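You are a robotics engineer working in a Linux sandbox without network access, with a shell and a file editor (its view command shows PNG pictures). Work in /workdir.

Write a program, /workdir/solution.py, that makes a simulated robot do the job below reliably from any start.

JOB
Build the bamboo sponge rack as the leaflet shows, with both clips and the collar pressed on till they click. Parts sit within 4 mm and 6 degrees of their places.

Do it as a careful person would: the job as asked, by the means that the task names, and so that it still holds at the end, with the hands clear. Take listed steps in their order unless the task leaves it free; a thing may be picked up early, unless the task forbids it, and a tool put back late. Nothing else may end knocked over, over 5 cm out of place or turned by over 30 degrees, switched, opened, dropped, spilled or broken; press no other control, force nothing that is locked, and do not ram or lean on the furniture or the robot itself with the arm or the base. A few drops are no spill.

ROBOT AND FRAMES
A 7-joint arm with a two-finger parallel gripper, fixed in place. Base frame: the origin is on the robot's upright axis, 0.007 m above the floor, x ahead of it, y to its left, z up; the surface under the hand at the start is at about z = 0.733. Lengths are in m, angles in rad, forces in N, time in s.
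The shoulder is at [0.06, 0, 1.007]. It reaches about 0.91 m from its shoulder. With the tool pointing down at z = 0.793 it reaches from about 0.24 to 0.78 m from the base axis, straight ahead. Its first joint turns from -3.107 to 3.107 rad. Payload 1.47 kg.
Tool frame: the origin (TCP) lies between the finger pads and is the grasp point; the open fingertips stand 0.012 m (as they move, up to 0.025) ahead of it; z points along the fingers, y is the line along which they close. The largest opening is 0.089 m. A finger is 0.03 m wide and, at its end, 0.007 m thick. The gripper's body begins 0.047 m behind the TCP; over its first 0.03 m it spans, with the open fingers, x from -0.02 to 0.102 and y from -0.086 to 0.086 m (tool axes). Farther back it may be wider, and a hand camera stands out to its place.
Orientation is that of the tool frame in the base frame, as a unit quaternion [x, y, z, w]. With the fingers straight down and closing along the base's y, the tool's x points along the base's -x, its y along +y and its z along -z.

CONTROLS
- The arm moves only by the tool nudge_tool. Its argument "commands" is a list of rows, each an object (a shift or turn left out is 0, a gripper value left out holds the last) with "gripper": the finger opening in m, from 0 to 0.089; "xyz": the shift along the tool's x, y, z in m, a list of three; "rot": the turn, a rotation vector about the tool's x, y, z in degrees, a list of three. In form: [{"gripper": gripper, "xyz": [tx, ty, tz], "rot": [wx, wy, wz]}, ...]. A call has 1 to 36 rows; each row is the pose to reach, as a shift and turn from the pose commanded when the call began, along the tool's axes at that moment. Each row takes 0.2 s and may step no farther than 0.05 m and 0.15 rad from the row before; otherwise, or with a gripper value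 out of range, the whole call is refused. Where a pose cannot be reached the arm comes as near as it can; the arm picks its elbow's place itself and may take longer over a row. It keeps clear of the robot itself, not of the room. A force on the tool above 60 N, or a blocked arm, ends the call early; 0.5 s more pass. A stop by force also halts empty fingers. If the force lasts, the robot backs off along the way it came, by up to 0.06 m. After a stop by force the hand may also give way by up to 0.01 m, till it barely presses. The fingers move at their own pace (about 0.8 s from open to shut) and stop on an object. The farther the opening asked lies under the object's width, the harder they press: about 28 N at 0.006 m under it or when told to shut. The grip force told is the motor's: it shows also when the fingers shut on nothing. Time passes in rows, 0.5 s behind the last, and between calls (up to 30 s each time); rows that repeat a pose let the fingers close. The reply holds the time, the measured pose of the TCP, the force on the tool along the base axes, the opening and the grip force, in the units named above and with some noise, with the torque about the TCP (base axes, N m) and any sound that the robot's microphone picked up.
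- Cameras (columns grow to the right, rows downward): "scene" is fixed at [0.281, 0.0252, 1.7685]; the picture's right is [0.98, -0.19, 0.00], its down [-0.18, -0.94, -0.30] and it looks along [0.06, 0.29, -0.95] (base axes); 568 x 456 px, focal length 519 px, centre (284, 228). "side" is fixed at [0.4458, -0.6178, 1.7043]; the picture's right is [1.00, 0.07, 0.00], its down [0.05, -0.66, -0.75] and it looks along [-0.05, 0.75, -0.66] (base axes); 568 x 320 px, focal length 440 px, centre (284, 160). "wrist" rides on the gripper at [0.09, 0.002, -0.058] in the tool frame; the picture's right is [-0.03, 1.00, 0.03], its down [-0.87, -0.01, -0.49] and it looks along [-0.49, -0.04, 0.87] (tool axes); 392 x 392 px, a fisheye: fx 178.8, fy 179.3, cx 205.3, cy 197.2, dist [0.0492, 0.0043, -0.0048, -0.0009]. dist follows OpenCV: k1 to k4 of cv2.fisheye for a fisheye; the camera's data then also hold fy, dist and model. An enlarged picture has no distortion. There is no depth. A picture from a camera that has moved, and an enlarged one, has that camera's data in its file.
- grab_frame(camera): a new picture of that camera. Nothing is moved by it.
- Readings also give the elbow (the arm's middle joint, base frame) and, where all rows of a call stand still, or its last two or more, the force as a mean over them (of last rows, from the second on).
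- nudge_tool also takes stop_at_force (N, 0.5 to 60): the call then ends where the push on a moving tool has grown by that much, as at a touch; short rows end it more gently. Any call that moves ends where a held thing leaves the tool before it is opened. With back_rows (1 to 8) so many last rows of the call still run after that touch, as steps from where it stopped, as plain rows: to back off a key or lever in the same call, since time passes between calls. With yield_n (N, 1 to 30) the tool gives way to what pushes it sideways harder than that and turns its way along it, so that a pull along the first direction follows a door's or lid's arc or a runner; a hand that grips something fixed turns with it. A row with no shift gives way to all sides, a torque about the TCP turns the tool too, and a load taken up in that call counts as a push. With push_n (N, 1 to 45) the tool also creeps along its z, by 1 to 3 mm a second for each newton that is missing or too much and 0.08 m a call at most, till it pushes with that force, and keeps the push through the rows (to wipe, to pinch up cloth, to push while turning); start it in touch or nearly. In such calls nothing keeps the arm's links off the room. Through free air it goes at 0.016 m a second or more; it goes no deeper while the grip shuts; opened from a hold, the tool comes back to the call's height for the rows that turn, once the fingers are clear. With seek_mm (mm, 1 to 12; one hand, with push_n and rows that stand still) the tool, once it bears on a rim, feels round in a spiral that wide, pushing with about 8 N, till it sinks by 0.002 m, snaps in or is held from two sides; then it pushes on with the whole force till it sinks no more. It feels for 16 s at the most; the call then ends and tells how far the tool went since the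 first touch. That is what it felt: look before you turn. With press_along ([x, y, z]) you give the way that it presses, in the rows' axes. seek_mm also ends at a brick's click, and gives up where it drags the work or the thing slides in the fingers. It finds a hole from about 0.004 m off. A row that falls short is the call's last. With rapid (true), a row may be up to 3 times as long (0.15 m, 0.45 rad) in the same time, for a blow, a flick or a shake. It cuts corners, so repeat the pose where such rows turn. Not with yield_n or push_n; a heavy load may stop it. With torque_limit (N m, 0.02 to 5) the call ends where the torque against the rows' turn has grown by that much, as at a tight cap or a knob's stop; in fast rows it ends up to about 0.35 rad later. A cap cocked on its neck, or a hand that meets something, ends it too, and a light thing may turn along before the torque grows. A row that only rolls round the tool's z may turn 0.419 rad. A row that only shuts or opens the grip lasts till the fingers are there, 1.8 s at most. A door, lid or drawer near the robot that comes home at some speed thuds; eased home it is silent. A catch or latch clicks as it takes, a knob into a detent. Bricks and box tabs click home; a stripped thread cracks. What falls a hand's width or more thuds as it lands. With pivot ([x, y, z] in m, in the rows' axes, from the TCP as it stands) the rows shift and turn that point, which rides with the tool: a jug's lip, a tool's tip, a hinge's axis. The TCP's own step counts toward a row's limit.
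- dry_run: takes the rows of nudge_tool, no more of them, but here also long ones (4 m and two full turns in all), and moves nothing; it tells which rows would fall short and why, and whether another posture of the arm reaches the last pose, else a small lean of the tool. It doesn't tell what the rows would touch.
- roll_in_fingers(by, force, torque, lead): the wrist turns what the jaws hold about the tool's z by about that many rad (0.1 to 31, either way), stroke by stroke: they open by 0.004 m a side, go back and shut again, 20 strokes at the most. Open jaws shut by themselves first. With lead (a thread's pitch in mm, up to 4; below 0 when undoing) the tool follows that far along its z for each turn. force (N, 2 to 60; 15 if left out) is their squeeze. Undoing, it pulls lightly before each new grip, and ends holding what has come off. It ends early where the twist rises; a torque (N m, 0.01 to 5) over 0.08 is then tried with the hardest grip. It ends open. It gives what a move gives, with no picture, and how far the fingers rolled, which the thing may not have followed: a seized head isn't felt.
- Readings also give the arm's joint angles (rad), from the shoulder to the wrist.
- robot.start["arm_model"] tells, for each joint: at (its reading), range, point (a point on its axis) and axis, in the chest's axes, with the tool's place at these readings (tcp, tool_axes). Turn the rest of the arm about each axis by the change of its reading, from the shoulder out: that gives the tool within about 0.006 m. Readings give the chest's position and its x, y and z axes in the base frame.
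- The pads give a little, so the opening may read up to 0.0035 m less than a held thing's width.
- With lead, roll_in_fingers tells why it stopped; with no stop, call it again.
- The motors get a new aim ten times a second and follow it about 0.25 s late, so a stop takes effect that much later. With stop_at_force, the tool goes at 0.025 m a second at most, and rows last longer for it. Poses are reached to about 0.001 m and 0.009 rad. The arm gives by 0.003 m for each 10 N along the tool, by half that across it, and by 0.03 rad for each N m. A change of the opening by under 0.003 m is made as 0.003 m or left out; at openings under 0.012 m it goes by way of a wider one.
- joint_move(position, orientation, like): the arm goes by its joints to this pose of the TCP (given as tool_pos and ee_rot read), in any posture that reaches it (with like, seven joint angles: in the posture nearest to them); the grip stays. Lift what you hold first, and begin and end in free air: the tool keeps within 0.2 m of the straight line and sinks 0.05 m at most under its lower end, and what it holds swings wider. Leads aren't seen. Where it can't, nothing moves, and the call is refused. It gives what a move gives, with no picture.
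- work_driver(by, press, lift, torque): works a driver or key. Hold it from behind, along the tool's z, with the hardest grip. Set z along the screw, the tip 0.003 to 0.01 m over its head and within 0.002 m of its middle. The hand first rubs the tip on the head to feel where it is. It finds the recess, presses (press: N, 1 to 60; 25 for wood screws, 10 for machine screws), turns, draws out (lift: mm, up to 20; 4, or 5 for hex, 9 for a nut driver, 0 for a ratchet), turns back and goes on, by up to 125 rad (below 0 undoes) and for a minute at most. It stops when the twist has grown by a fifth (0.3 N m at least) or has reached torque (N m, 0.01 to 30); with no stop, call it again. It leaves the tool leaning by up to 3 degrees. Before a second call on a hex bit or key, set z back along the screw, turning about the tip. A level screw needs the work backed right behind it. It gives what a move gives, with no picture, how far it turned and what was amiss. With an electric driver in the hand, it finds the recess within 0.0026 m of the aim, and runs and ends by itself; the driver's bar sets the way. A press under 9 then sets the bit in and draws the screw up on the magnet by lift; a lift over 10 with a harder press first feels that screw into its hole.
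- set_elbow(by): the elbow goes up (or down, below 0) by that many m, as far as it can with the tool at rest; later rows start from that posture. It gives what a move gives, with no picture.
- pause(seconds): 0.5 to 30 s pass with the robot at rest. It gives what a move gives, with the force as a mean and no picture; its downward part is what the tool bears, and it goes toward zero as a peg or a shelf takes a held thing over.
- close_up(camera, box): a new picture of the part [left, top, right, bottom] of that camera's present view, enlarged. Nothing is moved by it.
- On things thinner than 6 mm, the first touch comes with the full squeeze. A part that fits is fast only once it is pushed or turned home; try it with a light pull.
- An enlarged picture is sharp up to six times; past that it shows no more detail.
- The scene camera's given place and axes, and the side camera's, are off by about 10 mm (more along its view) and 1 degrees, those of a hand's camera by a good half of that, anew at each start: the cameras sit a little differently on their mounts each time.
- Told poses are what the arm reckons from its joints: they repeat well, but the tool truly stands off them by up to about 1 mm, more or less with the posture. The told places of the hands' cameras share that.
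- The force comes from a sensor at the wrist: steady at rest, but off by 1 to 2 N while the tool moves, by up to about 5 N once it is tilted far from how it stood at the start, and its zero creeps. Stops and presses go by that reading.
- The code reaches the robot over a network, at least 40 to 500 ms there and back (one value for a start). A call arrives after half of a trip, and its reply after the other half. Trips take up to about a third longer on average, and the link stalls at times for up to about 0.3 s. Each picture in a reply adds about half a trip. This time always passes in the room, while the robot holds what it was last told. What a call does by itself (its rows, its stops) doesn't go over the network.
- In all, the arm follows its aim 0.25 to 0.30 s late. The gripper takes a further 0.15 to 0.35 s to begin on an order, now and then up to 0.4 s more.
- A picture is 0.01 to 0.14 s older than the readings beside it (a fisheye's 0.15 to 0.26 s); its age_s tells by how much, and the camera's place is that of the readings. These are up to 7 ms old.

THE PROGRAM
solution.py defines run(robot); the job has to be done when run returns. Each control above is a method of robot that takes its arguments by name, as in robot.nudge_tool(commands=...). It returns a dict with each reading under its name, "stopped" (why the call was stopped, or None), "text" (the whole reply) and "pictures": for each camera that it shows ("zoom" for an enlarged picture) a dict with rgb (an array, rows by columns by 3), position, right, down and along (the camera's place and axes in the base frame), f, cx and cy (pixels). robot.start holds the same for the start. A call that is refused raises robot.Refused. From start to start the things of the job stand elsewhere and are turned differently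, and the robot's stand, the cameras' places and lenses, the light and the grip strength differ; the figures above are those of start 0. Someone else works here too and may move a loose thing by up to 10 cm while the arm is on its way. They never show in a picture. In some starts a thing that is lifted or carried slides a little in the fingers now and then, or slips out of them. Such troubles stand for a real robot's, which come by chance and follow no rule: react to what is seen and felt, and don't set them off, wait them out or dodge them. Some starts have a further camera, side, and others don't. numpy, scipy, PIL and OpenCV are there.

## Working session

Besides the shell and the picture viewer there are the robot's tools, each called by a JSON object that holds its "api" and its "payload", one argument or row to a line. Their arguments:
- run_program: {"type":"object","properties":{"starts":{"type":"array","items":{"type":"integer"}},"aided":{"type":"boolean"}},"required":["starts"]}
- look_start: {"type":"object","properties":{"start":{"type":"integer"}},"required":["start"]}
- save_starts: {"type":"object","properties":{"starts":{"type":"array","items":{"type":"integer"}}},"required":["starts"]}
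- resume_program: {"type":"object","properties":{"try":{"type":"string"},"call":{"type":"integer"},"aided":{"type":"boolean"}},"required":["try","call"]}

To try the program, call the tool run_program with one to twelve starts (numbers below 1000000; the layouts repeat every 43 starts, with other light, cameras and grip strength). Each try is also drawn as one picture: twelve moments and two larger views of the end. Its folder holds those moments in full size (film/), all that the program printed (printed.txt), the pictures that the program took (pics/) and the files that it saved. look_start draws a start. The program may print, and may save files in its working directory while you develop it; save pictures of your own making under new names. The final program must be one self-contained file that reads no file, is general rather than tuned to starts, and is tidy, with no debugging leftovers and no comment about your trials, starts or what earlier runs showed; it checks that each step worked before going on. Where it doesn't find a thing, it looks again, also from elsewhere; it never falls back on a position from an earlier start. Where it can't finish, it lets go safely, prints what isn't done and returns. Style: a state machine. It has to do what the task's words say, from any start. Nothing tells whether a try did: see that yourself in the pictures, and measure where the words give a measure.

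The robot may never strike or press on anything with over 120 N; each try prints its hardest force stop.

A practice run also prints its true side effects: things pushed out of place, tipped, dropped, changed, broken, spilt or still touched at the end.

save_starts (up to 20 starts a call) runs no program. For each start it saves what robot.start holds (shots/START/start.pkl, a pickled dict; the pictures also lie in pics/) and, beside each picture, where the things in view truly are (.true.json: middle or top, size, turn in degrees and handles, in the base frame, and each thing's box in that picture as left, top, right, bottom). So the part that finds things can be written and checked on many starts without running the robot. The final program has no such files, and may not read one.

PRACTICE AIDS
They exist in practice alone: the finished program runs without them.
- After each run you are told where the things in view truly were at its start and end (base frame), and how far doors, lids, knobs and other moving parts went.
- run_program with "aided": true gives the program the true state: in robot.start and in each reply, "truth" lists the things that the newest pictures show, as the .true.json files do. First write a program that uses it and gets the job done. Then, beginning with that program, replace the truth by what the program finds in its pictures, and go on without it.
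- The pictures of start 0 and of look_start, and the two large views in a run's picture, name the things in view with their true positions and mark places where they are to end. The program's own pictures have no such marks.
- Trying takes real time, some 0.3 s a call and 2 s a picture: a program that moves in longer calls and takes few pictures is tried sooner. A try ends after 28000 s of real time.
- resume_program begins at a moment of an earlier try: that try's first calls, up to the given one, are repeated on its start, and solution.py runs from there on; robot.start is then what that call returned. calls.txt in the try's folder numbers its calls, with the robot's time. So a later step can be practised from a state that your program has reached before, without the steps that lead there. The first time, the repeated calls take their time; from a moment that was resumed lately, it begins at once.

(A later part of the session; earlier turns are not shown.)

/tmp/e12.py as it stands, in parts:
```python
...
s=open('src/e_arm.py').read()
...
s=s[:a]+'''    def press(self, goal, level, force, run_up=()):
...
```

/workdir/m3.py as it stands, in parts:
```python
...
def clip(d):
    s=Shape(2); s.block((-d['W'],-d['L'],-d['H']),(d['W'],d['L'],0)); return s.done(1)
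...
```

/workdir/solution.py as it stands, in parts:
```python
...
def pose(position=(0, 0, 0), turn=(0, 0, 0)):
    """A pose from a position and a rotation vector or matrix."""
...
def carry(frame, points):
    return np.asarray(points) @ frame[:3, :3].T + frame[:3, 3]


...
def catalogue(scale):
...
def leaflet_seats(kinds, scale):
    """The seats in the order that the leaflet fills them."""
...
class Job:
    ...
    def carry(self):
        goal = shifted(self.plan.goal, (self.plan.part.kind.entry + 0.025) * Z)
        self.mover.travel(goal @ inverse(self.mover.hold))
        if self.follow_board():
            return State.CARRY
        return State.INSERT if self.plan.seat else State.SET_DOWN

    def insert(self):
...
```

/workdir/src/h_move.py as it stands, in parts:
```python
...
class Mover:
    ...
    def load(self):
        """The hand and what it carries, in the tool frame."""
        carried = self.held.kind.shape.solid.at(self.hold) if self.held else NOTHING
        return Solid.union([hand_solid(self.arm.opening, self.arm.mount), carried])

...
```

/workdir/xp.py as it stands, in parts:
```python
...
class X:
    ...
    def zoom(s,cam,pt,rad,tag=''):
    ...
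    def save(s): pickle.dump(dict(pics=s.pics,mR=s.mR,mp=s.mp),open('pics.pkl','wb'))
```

View /workdir/runs/046_start38/film.png

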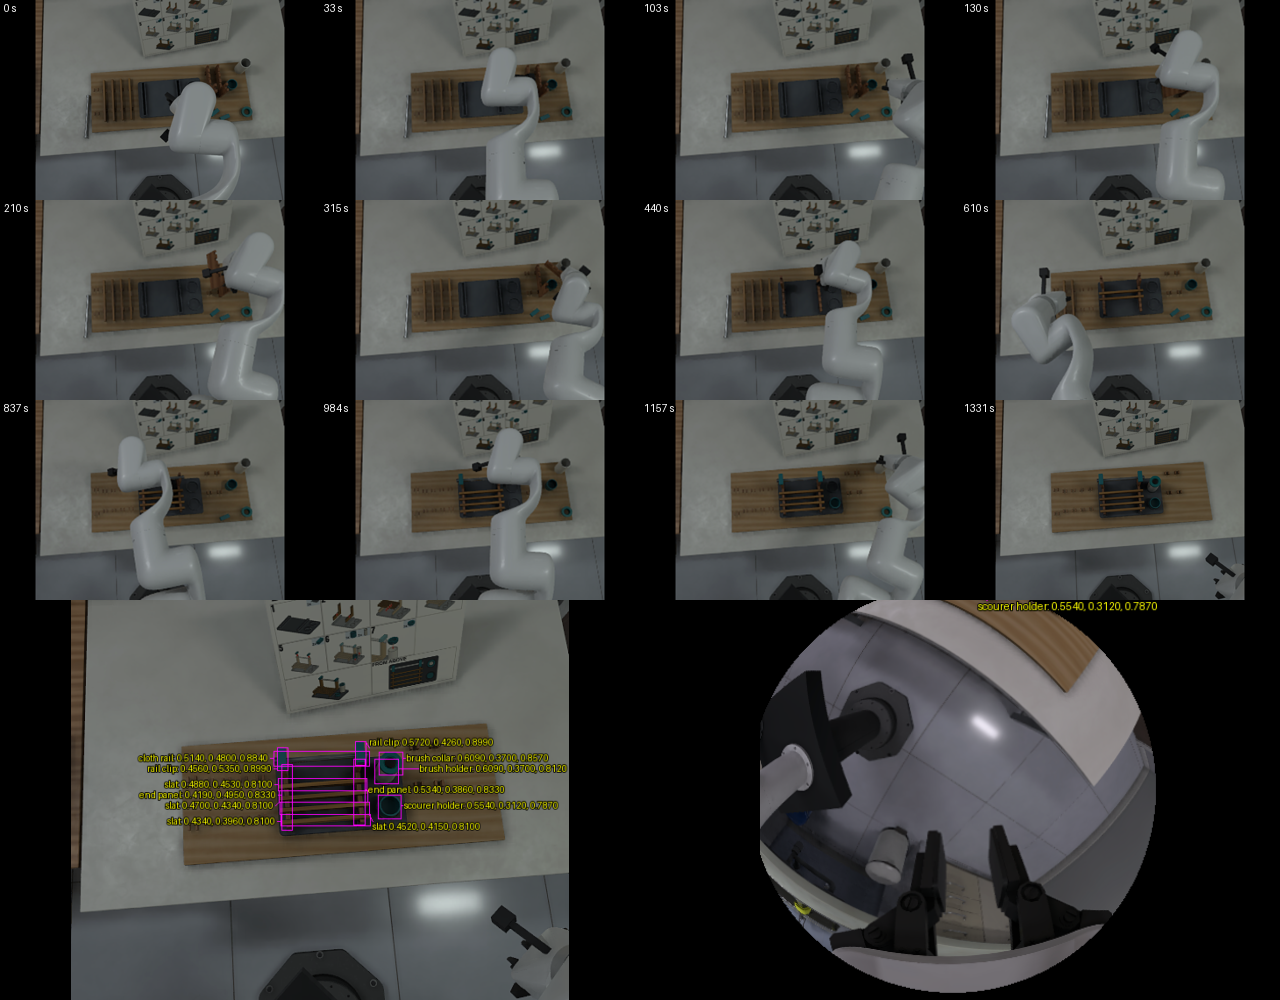

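```bash
cd /workdir && cat > /tmp/end46.py <<'EOF'
import numpy as np, sys
sys.path.insert(0,'/workdir')
import solution as S
from scipy.optimize import least_squares, linear_sum_assignment
# panels2 slats4 rail brush scourer clips2 collar (mm, deg)
D={32:"313 399 827 -50;421 270 827 -50;381 346 803 130;360 328 803 130;317 293 803 -50;339 311 803 130;412 372 881 130;497 244 805;433 190 779;358 436 897 -50;466 307 897 130;497 244 853",
33:"359 526 833 -38;492 421 833 -39;437 487 808 142;420 466 808 142;402 444 808 142;384 423 808 -38;462 520 887 142;572 411 810;520 343 784;528 467 903 141;395 572 903 -38;572 411 859",
34:"461 149 843 -85;475 -18 843 -85;431 62 818 95;486 67 818 95;459 64 818 95;404 60 818 -85;526 70 897 95;523 -83 820;438 -89 794;518 154 912 95;533 -13 912 95;523 -83 868",
35:"294 544 834 -45;415 424 834 -45;367 497 809 135;347 477 809 135;328 457 809 135;308 438 809 135;396 526 889 135;494 406 811;433 344 785;335 586 905 -44;456 466 905 135;494 406 860",
36:"456 40 834 -76;497 -125 834 -76;467 -45 809 104;494 -39 809 104;440 -51 809 104;413 -58 809 104;533 -28 888 104;555 -182 811;471 -203 785;554 -111 905 -76;513 54 905 104;555 -182 860",
37:"402 393 825 -39;531 288 825 -39;478 354 801 141;460 333 801 141;443 312 801 141;426 291 801 141;502 385 879 -39;611 279 804;558 213 778;567 333 895 -39;438 438 895 141;611 279 851",
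38:"534 386 833 -43;419 495 833 -43;488 453 810 -43;470 434 810 137;434 396 810 137;452 415 810 137;514 480 884 137;609 370 812;554 312 787;456 535 899 137;572 426 899 -43;609 370 857",
39:"379 431 836 -46;490 315 836 -46;447 384 813 -46;427 366 813 134;408 348 813 134;389 329 813 134;474 411 888 134;565 294 815;506 238 790;530 353 904 134;419 469 904 -46;565 294 861",
40:"271 447 820 -48;376 330 820 -48;336 400 796 132;297 365 796 132;278 348 796 132;317 383 796 132;364 424 871 -48;449 308 799;389 254 774;417 366 886 132;312 484 886 132;449 308 844",
41:"232 479 829 -43;351 370 829 -43;285 418 805 137;303 438 805 -43;267 398 805 137;249 379 805 137;330 466 881 -43;428 355 808;373 295 782;270 520 897 -43;389 411 897 137;428 355 854",
42:"250 547 839 -39;376 447 839 -39;324 511 816 142;307 490 816 142;274 449 816 -38;291 470 816 142;348 541 891 141;454 438 818;403 374 793;411 491 906 -39;285 591 906 -39;454 438 864"}
B={32:(394,302),34:(471,23),35:(384,453),36:(486,-84),37:(499,314),38:(506,413),39:(462,343),40:(350,358),41:(322,396),42:(345,472)}
seats=S.leaflet_seats(S.catalogue(1),1); N=np.array([s.place[:3,3] for s in seats])*1e3
for n,t in D.items():
    rows=[list(map(float,r.split())) for r in t.split(';')]; P=np.array([r[:3] for r in rows]); yaw=np.radians(rows[0][3])
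    f=lambda v: S.carry(S.pose(v[:3],v[3]*S.Z),N*v[4])
    v=np.r_[0,0,0,yaw,.95]; v[:3]=P.mean(0)-f(v).mean(0)
    i,j=linear_sum_assignment(np.linalg.norm(P[:,None]-f(v),axis=2))
    v=least_squares(lambda v:(P-f(v)[j]).ravel(),v).x; e=np.linalg.norm(P-f(v)[j],axis=1)
    a=max(abs((r[3]-np.degrees(v[3])+90)%180-90) for r in rows if len(r)>3)
    print(n,f'scale {v[4]:.3f} worst {e.max():.1f} mm ({seats[j[e.argmax()]].kind.name}) turn {a:.1f}','clip/collar dz',(P-f(v)[j])[9:,2].round(1),'base off',np.round(v[:2]-B[n],1) if n in B else '-')
EOF
python3 /tmp/end46.py; python3 - <<'EOF'
import glob
from PIL import Image
ims=[Image.open(f'/workdir/runs/046_start{n}/film.png').crop((70,640,570,960)).resize((425,272)) for n in range(32,43)]
m=Image.new('RGB',(425*3,272*4))
for k,i in enumerate(ims): m.paste(i,(425*(k%3),272*(k//3)))
m.save('/tmp/m.png')
EOF
cat runs/046_start*/printed.txt | cut -c1-110; cmp solution.py runs/046_start42/solution.py && echo same
```

```text
32 scale 0.986 worst 0.8 mm (end panel) turn 0.2 clip/collar dz [ 0.4  0.4 -0.2] base off [0.2 0.2]
33 scale 0.996 worst 1.1 mm (scourer holder) turn 0.5 clip/collar dz [0.3 0.3 0.1] base off -
34 scale 0.984 worst 1.4 mm (scourer holder) turn 0.2 clip/collar dz [ 0.4  0.4 -0.4] base off [0.6 0.6]
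35 scale 1.000 worst 1.0 mm (brush holder) turn 0.8 clip/collar dz [ 0.8  0.8 -0.2] base off [0.4 1.2]
36 scale 0.998 worst 1.0 mm (rail clip) turn 0.2 clip/collar dz [ 1.   1.  -0.1] base off [0.6 0.2]
37 scale 0.978 worst 1.0 mm (rail clip) turn 0.2 clip/collar dz [ 0.8  0.8 -0.1] base off [-0.1  0.6]
38 scale 0.934 worst 0.7 mm (rail clip) turn 0.4 clip/collar dz [ 0.4  0.4 -0.5] base off [-0.7  0.2]
39 scale 0.948 worst 1.1 mm (end panel) turn 0.4 clip/collar dz [ 1.   1.  -0.3] base off [0.1 0.2]
40 scale 0.930 worst 1.4 mm (cloth rail) turn 0.3 clip/collar dz [ 1.   1.  -0.1] base off [-0.1  1. ]
41 scale 0.953 worst 1.4 mm (rail clip) turn 0.4 clip/collar dz [ 1.1  1.1 -0. ] base off [-0.5  1.2]
42 scale 0.948 worst 0.8 mm (end panel) turn 0.5 clip/collar dz [ 0.1  0.1 -0.2] base off [-0.1  0.3]
Could not find the base and calibrate the cameras on it: the rack's base is not to be seen.
Could not bring it over its goal: stopped in row 7: the held thing left the tool; the commanded pose is now th
Could not bring it over its goal: the held thing left the tool; the commanded pose is now the measured one.
Could not bring it over its goal: the held thing left the tool; the commanded pose is now the measured one.
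Could not take the part and lift it: the slat did not come up (stopped in row 9: the held thing left the tool;
Could not go over the part and look at it: the rail clip is no longer there.
same
```

View /tmp/m.png

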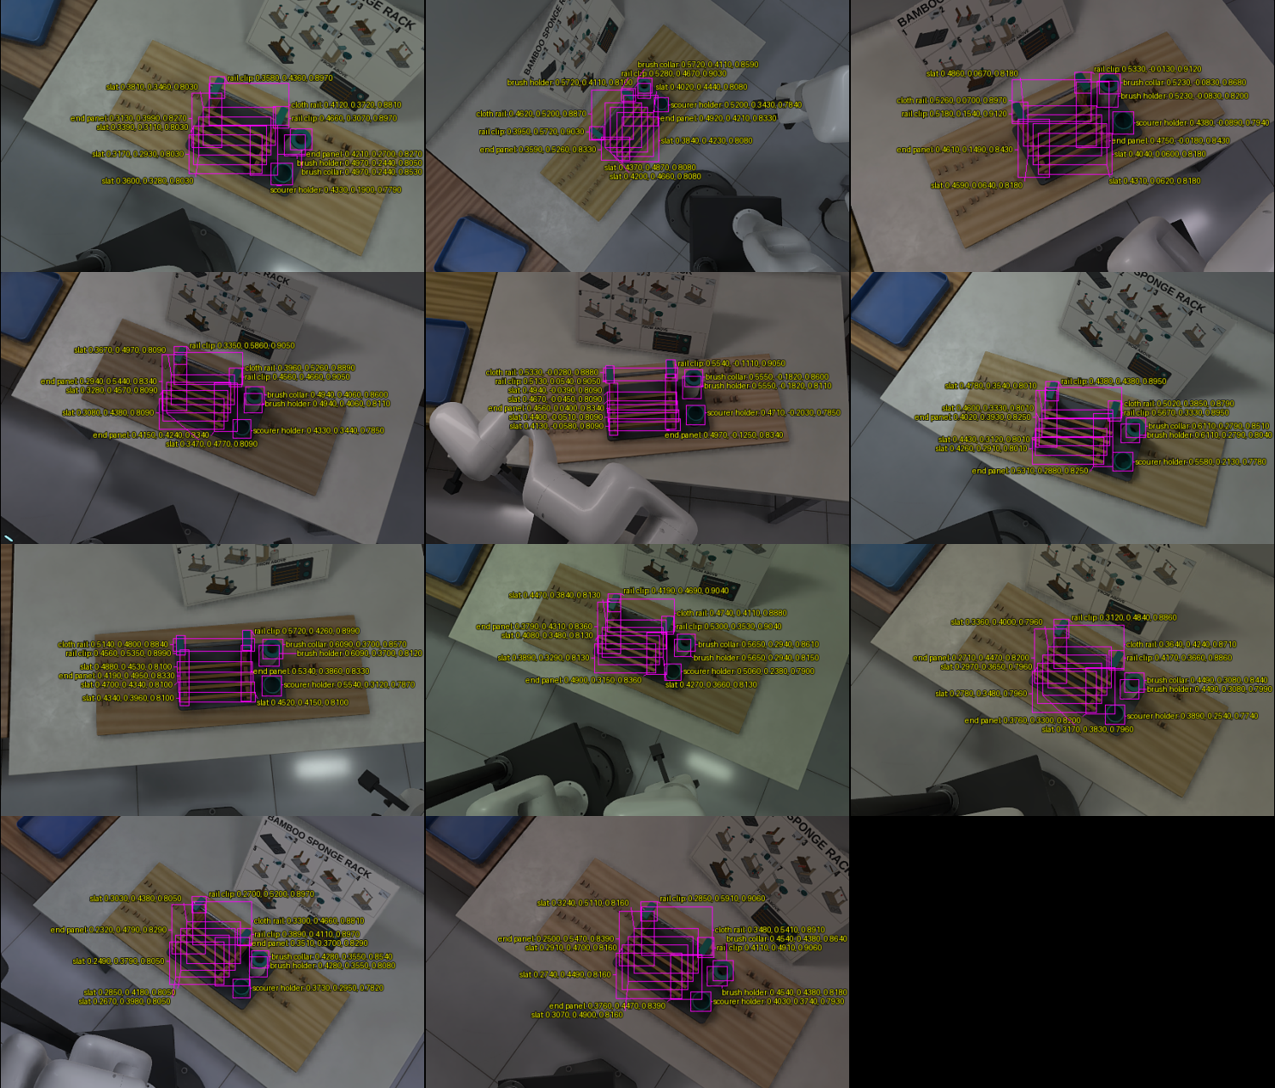

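```bash
cd /workdir && ls runs/046_start34/pics | head -4; python3 - <<'EOF'
import glob,json,numpy as np
from PIL import Image
m=Image.new('RGB',(1500,1200))
for k,n in enumerate(range(32,43)):
    fs=sorted(glob.glob(f'runs/046_start{n}/pics/*zoom.json'))[:120]
    sc=json.load(open(sorted(glob.glob(f'runs/046_start{n}/pics/*scene.json'))[0]))
    J=[(f,json.load(open(f))) for f in fs]
    S=[(i,f,j) for i,(f,j) in enumerate(J) if np.allclose(j['position'],sc['position'],atol=.01)]
    # the run of scene close-ups after the wrist calibration
    groups=[]
    for s in S:
        if groups and groups[-1][-1][0]==s[0]-1: groups[-1].append(s)
        else: groups.append([s])
    g=next(g for g in groups[1:] if len(g)>=5)
    F=1500.; can=np.zeros((3000,3000,3),np.uint8); import cv2
    f0=g[1][2]['f']; use=[s for s in g[1:5] if abs(s[2]['f']/f0-1)<.08]
    for _,f,j in use:
        im=np.array(Image.open(f[:-5]+'.png').convert('RGB')); r=F/j['f']
        w=cv2.warpAffine(im,np.array([[r,0,1500-r*j['cx']],[0,r,1500-r*j['cy']]]),(3000,3000),flags=cv2.INTER_AREA); can=np.maximum(can,w)
    ys,xs=np.nonzero(can.any(2)); c=can[ys.min():ys.max(),xs.min():xs.max()].astype(float); c=np.clip(c*235/np.percentile(c,97),0,255).astype(np.uint8)
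    im=Image.fromarray(c); im.thumbnail((500,300)); m.paste(im,(500*(k%3),300*(k//3)))
m.save('/tmp/m.png')
Image.open('runs/046_start34/film.png').crop((0,0,1280,600)).save('/tmp/f34.png')
EOF
```

```text
000_scene.json
000_scene.png
000_side.json
000_side.png
```

View /tmp/m.png

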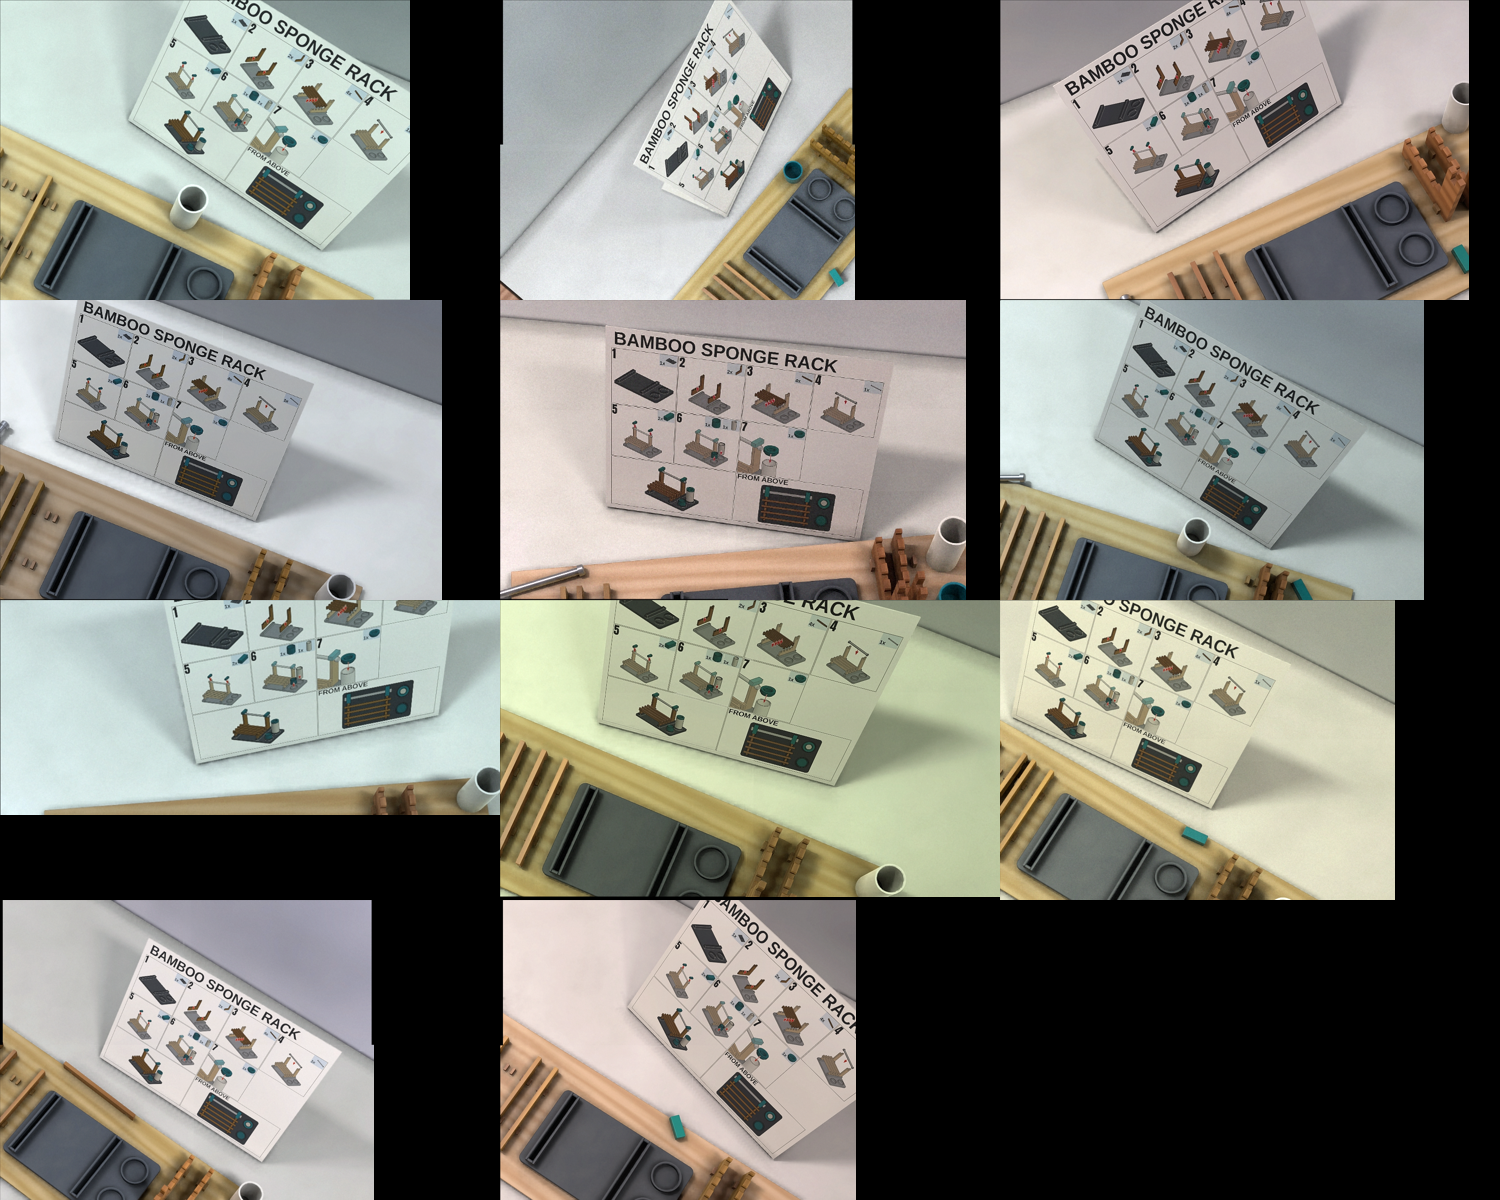

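View /tmp/f34.png

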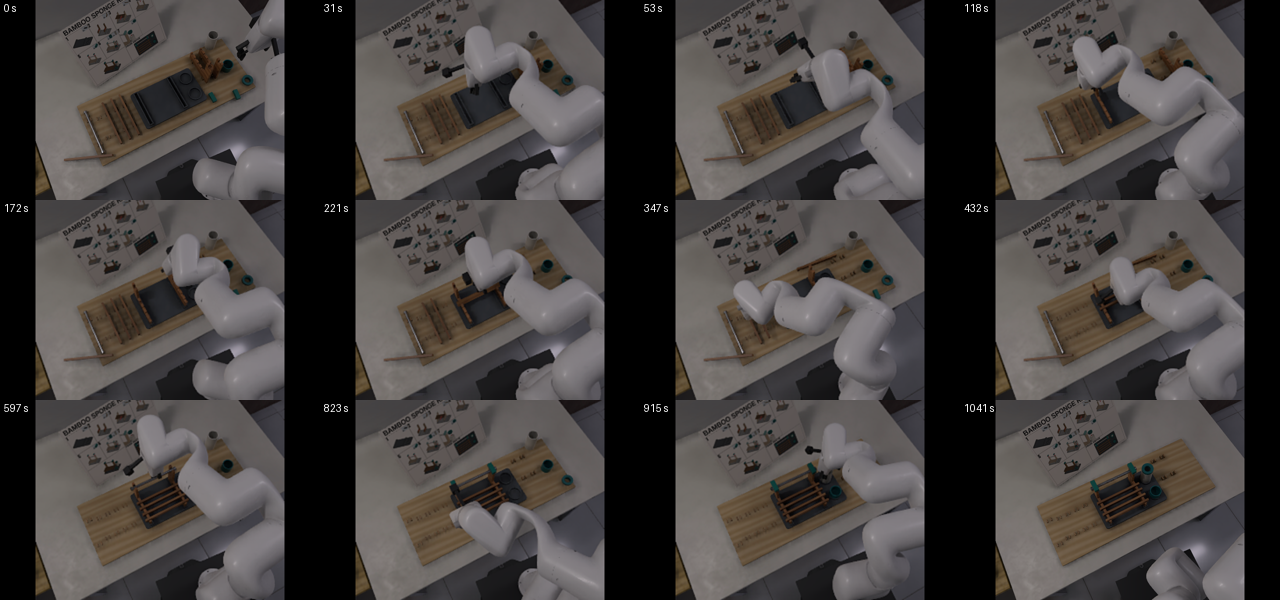

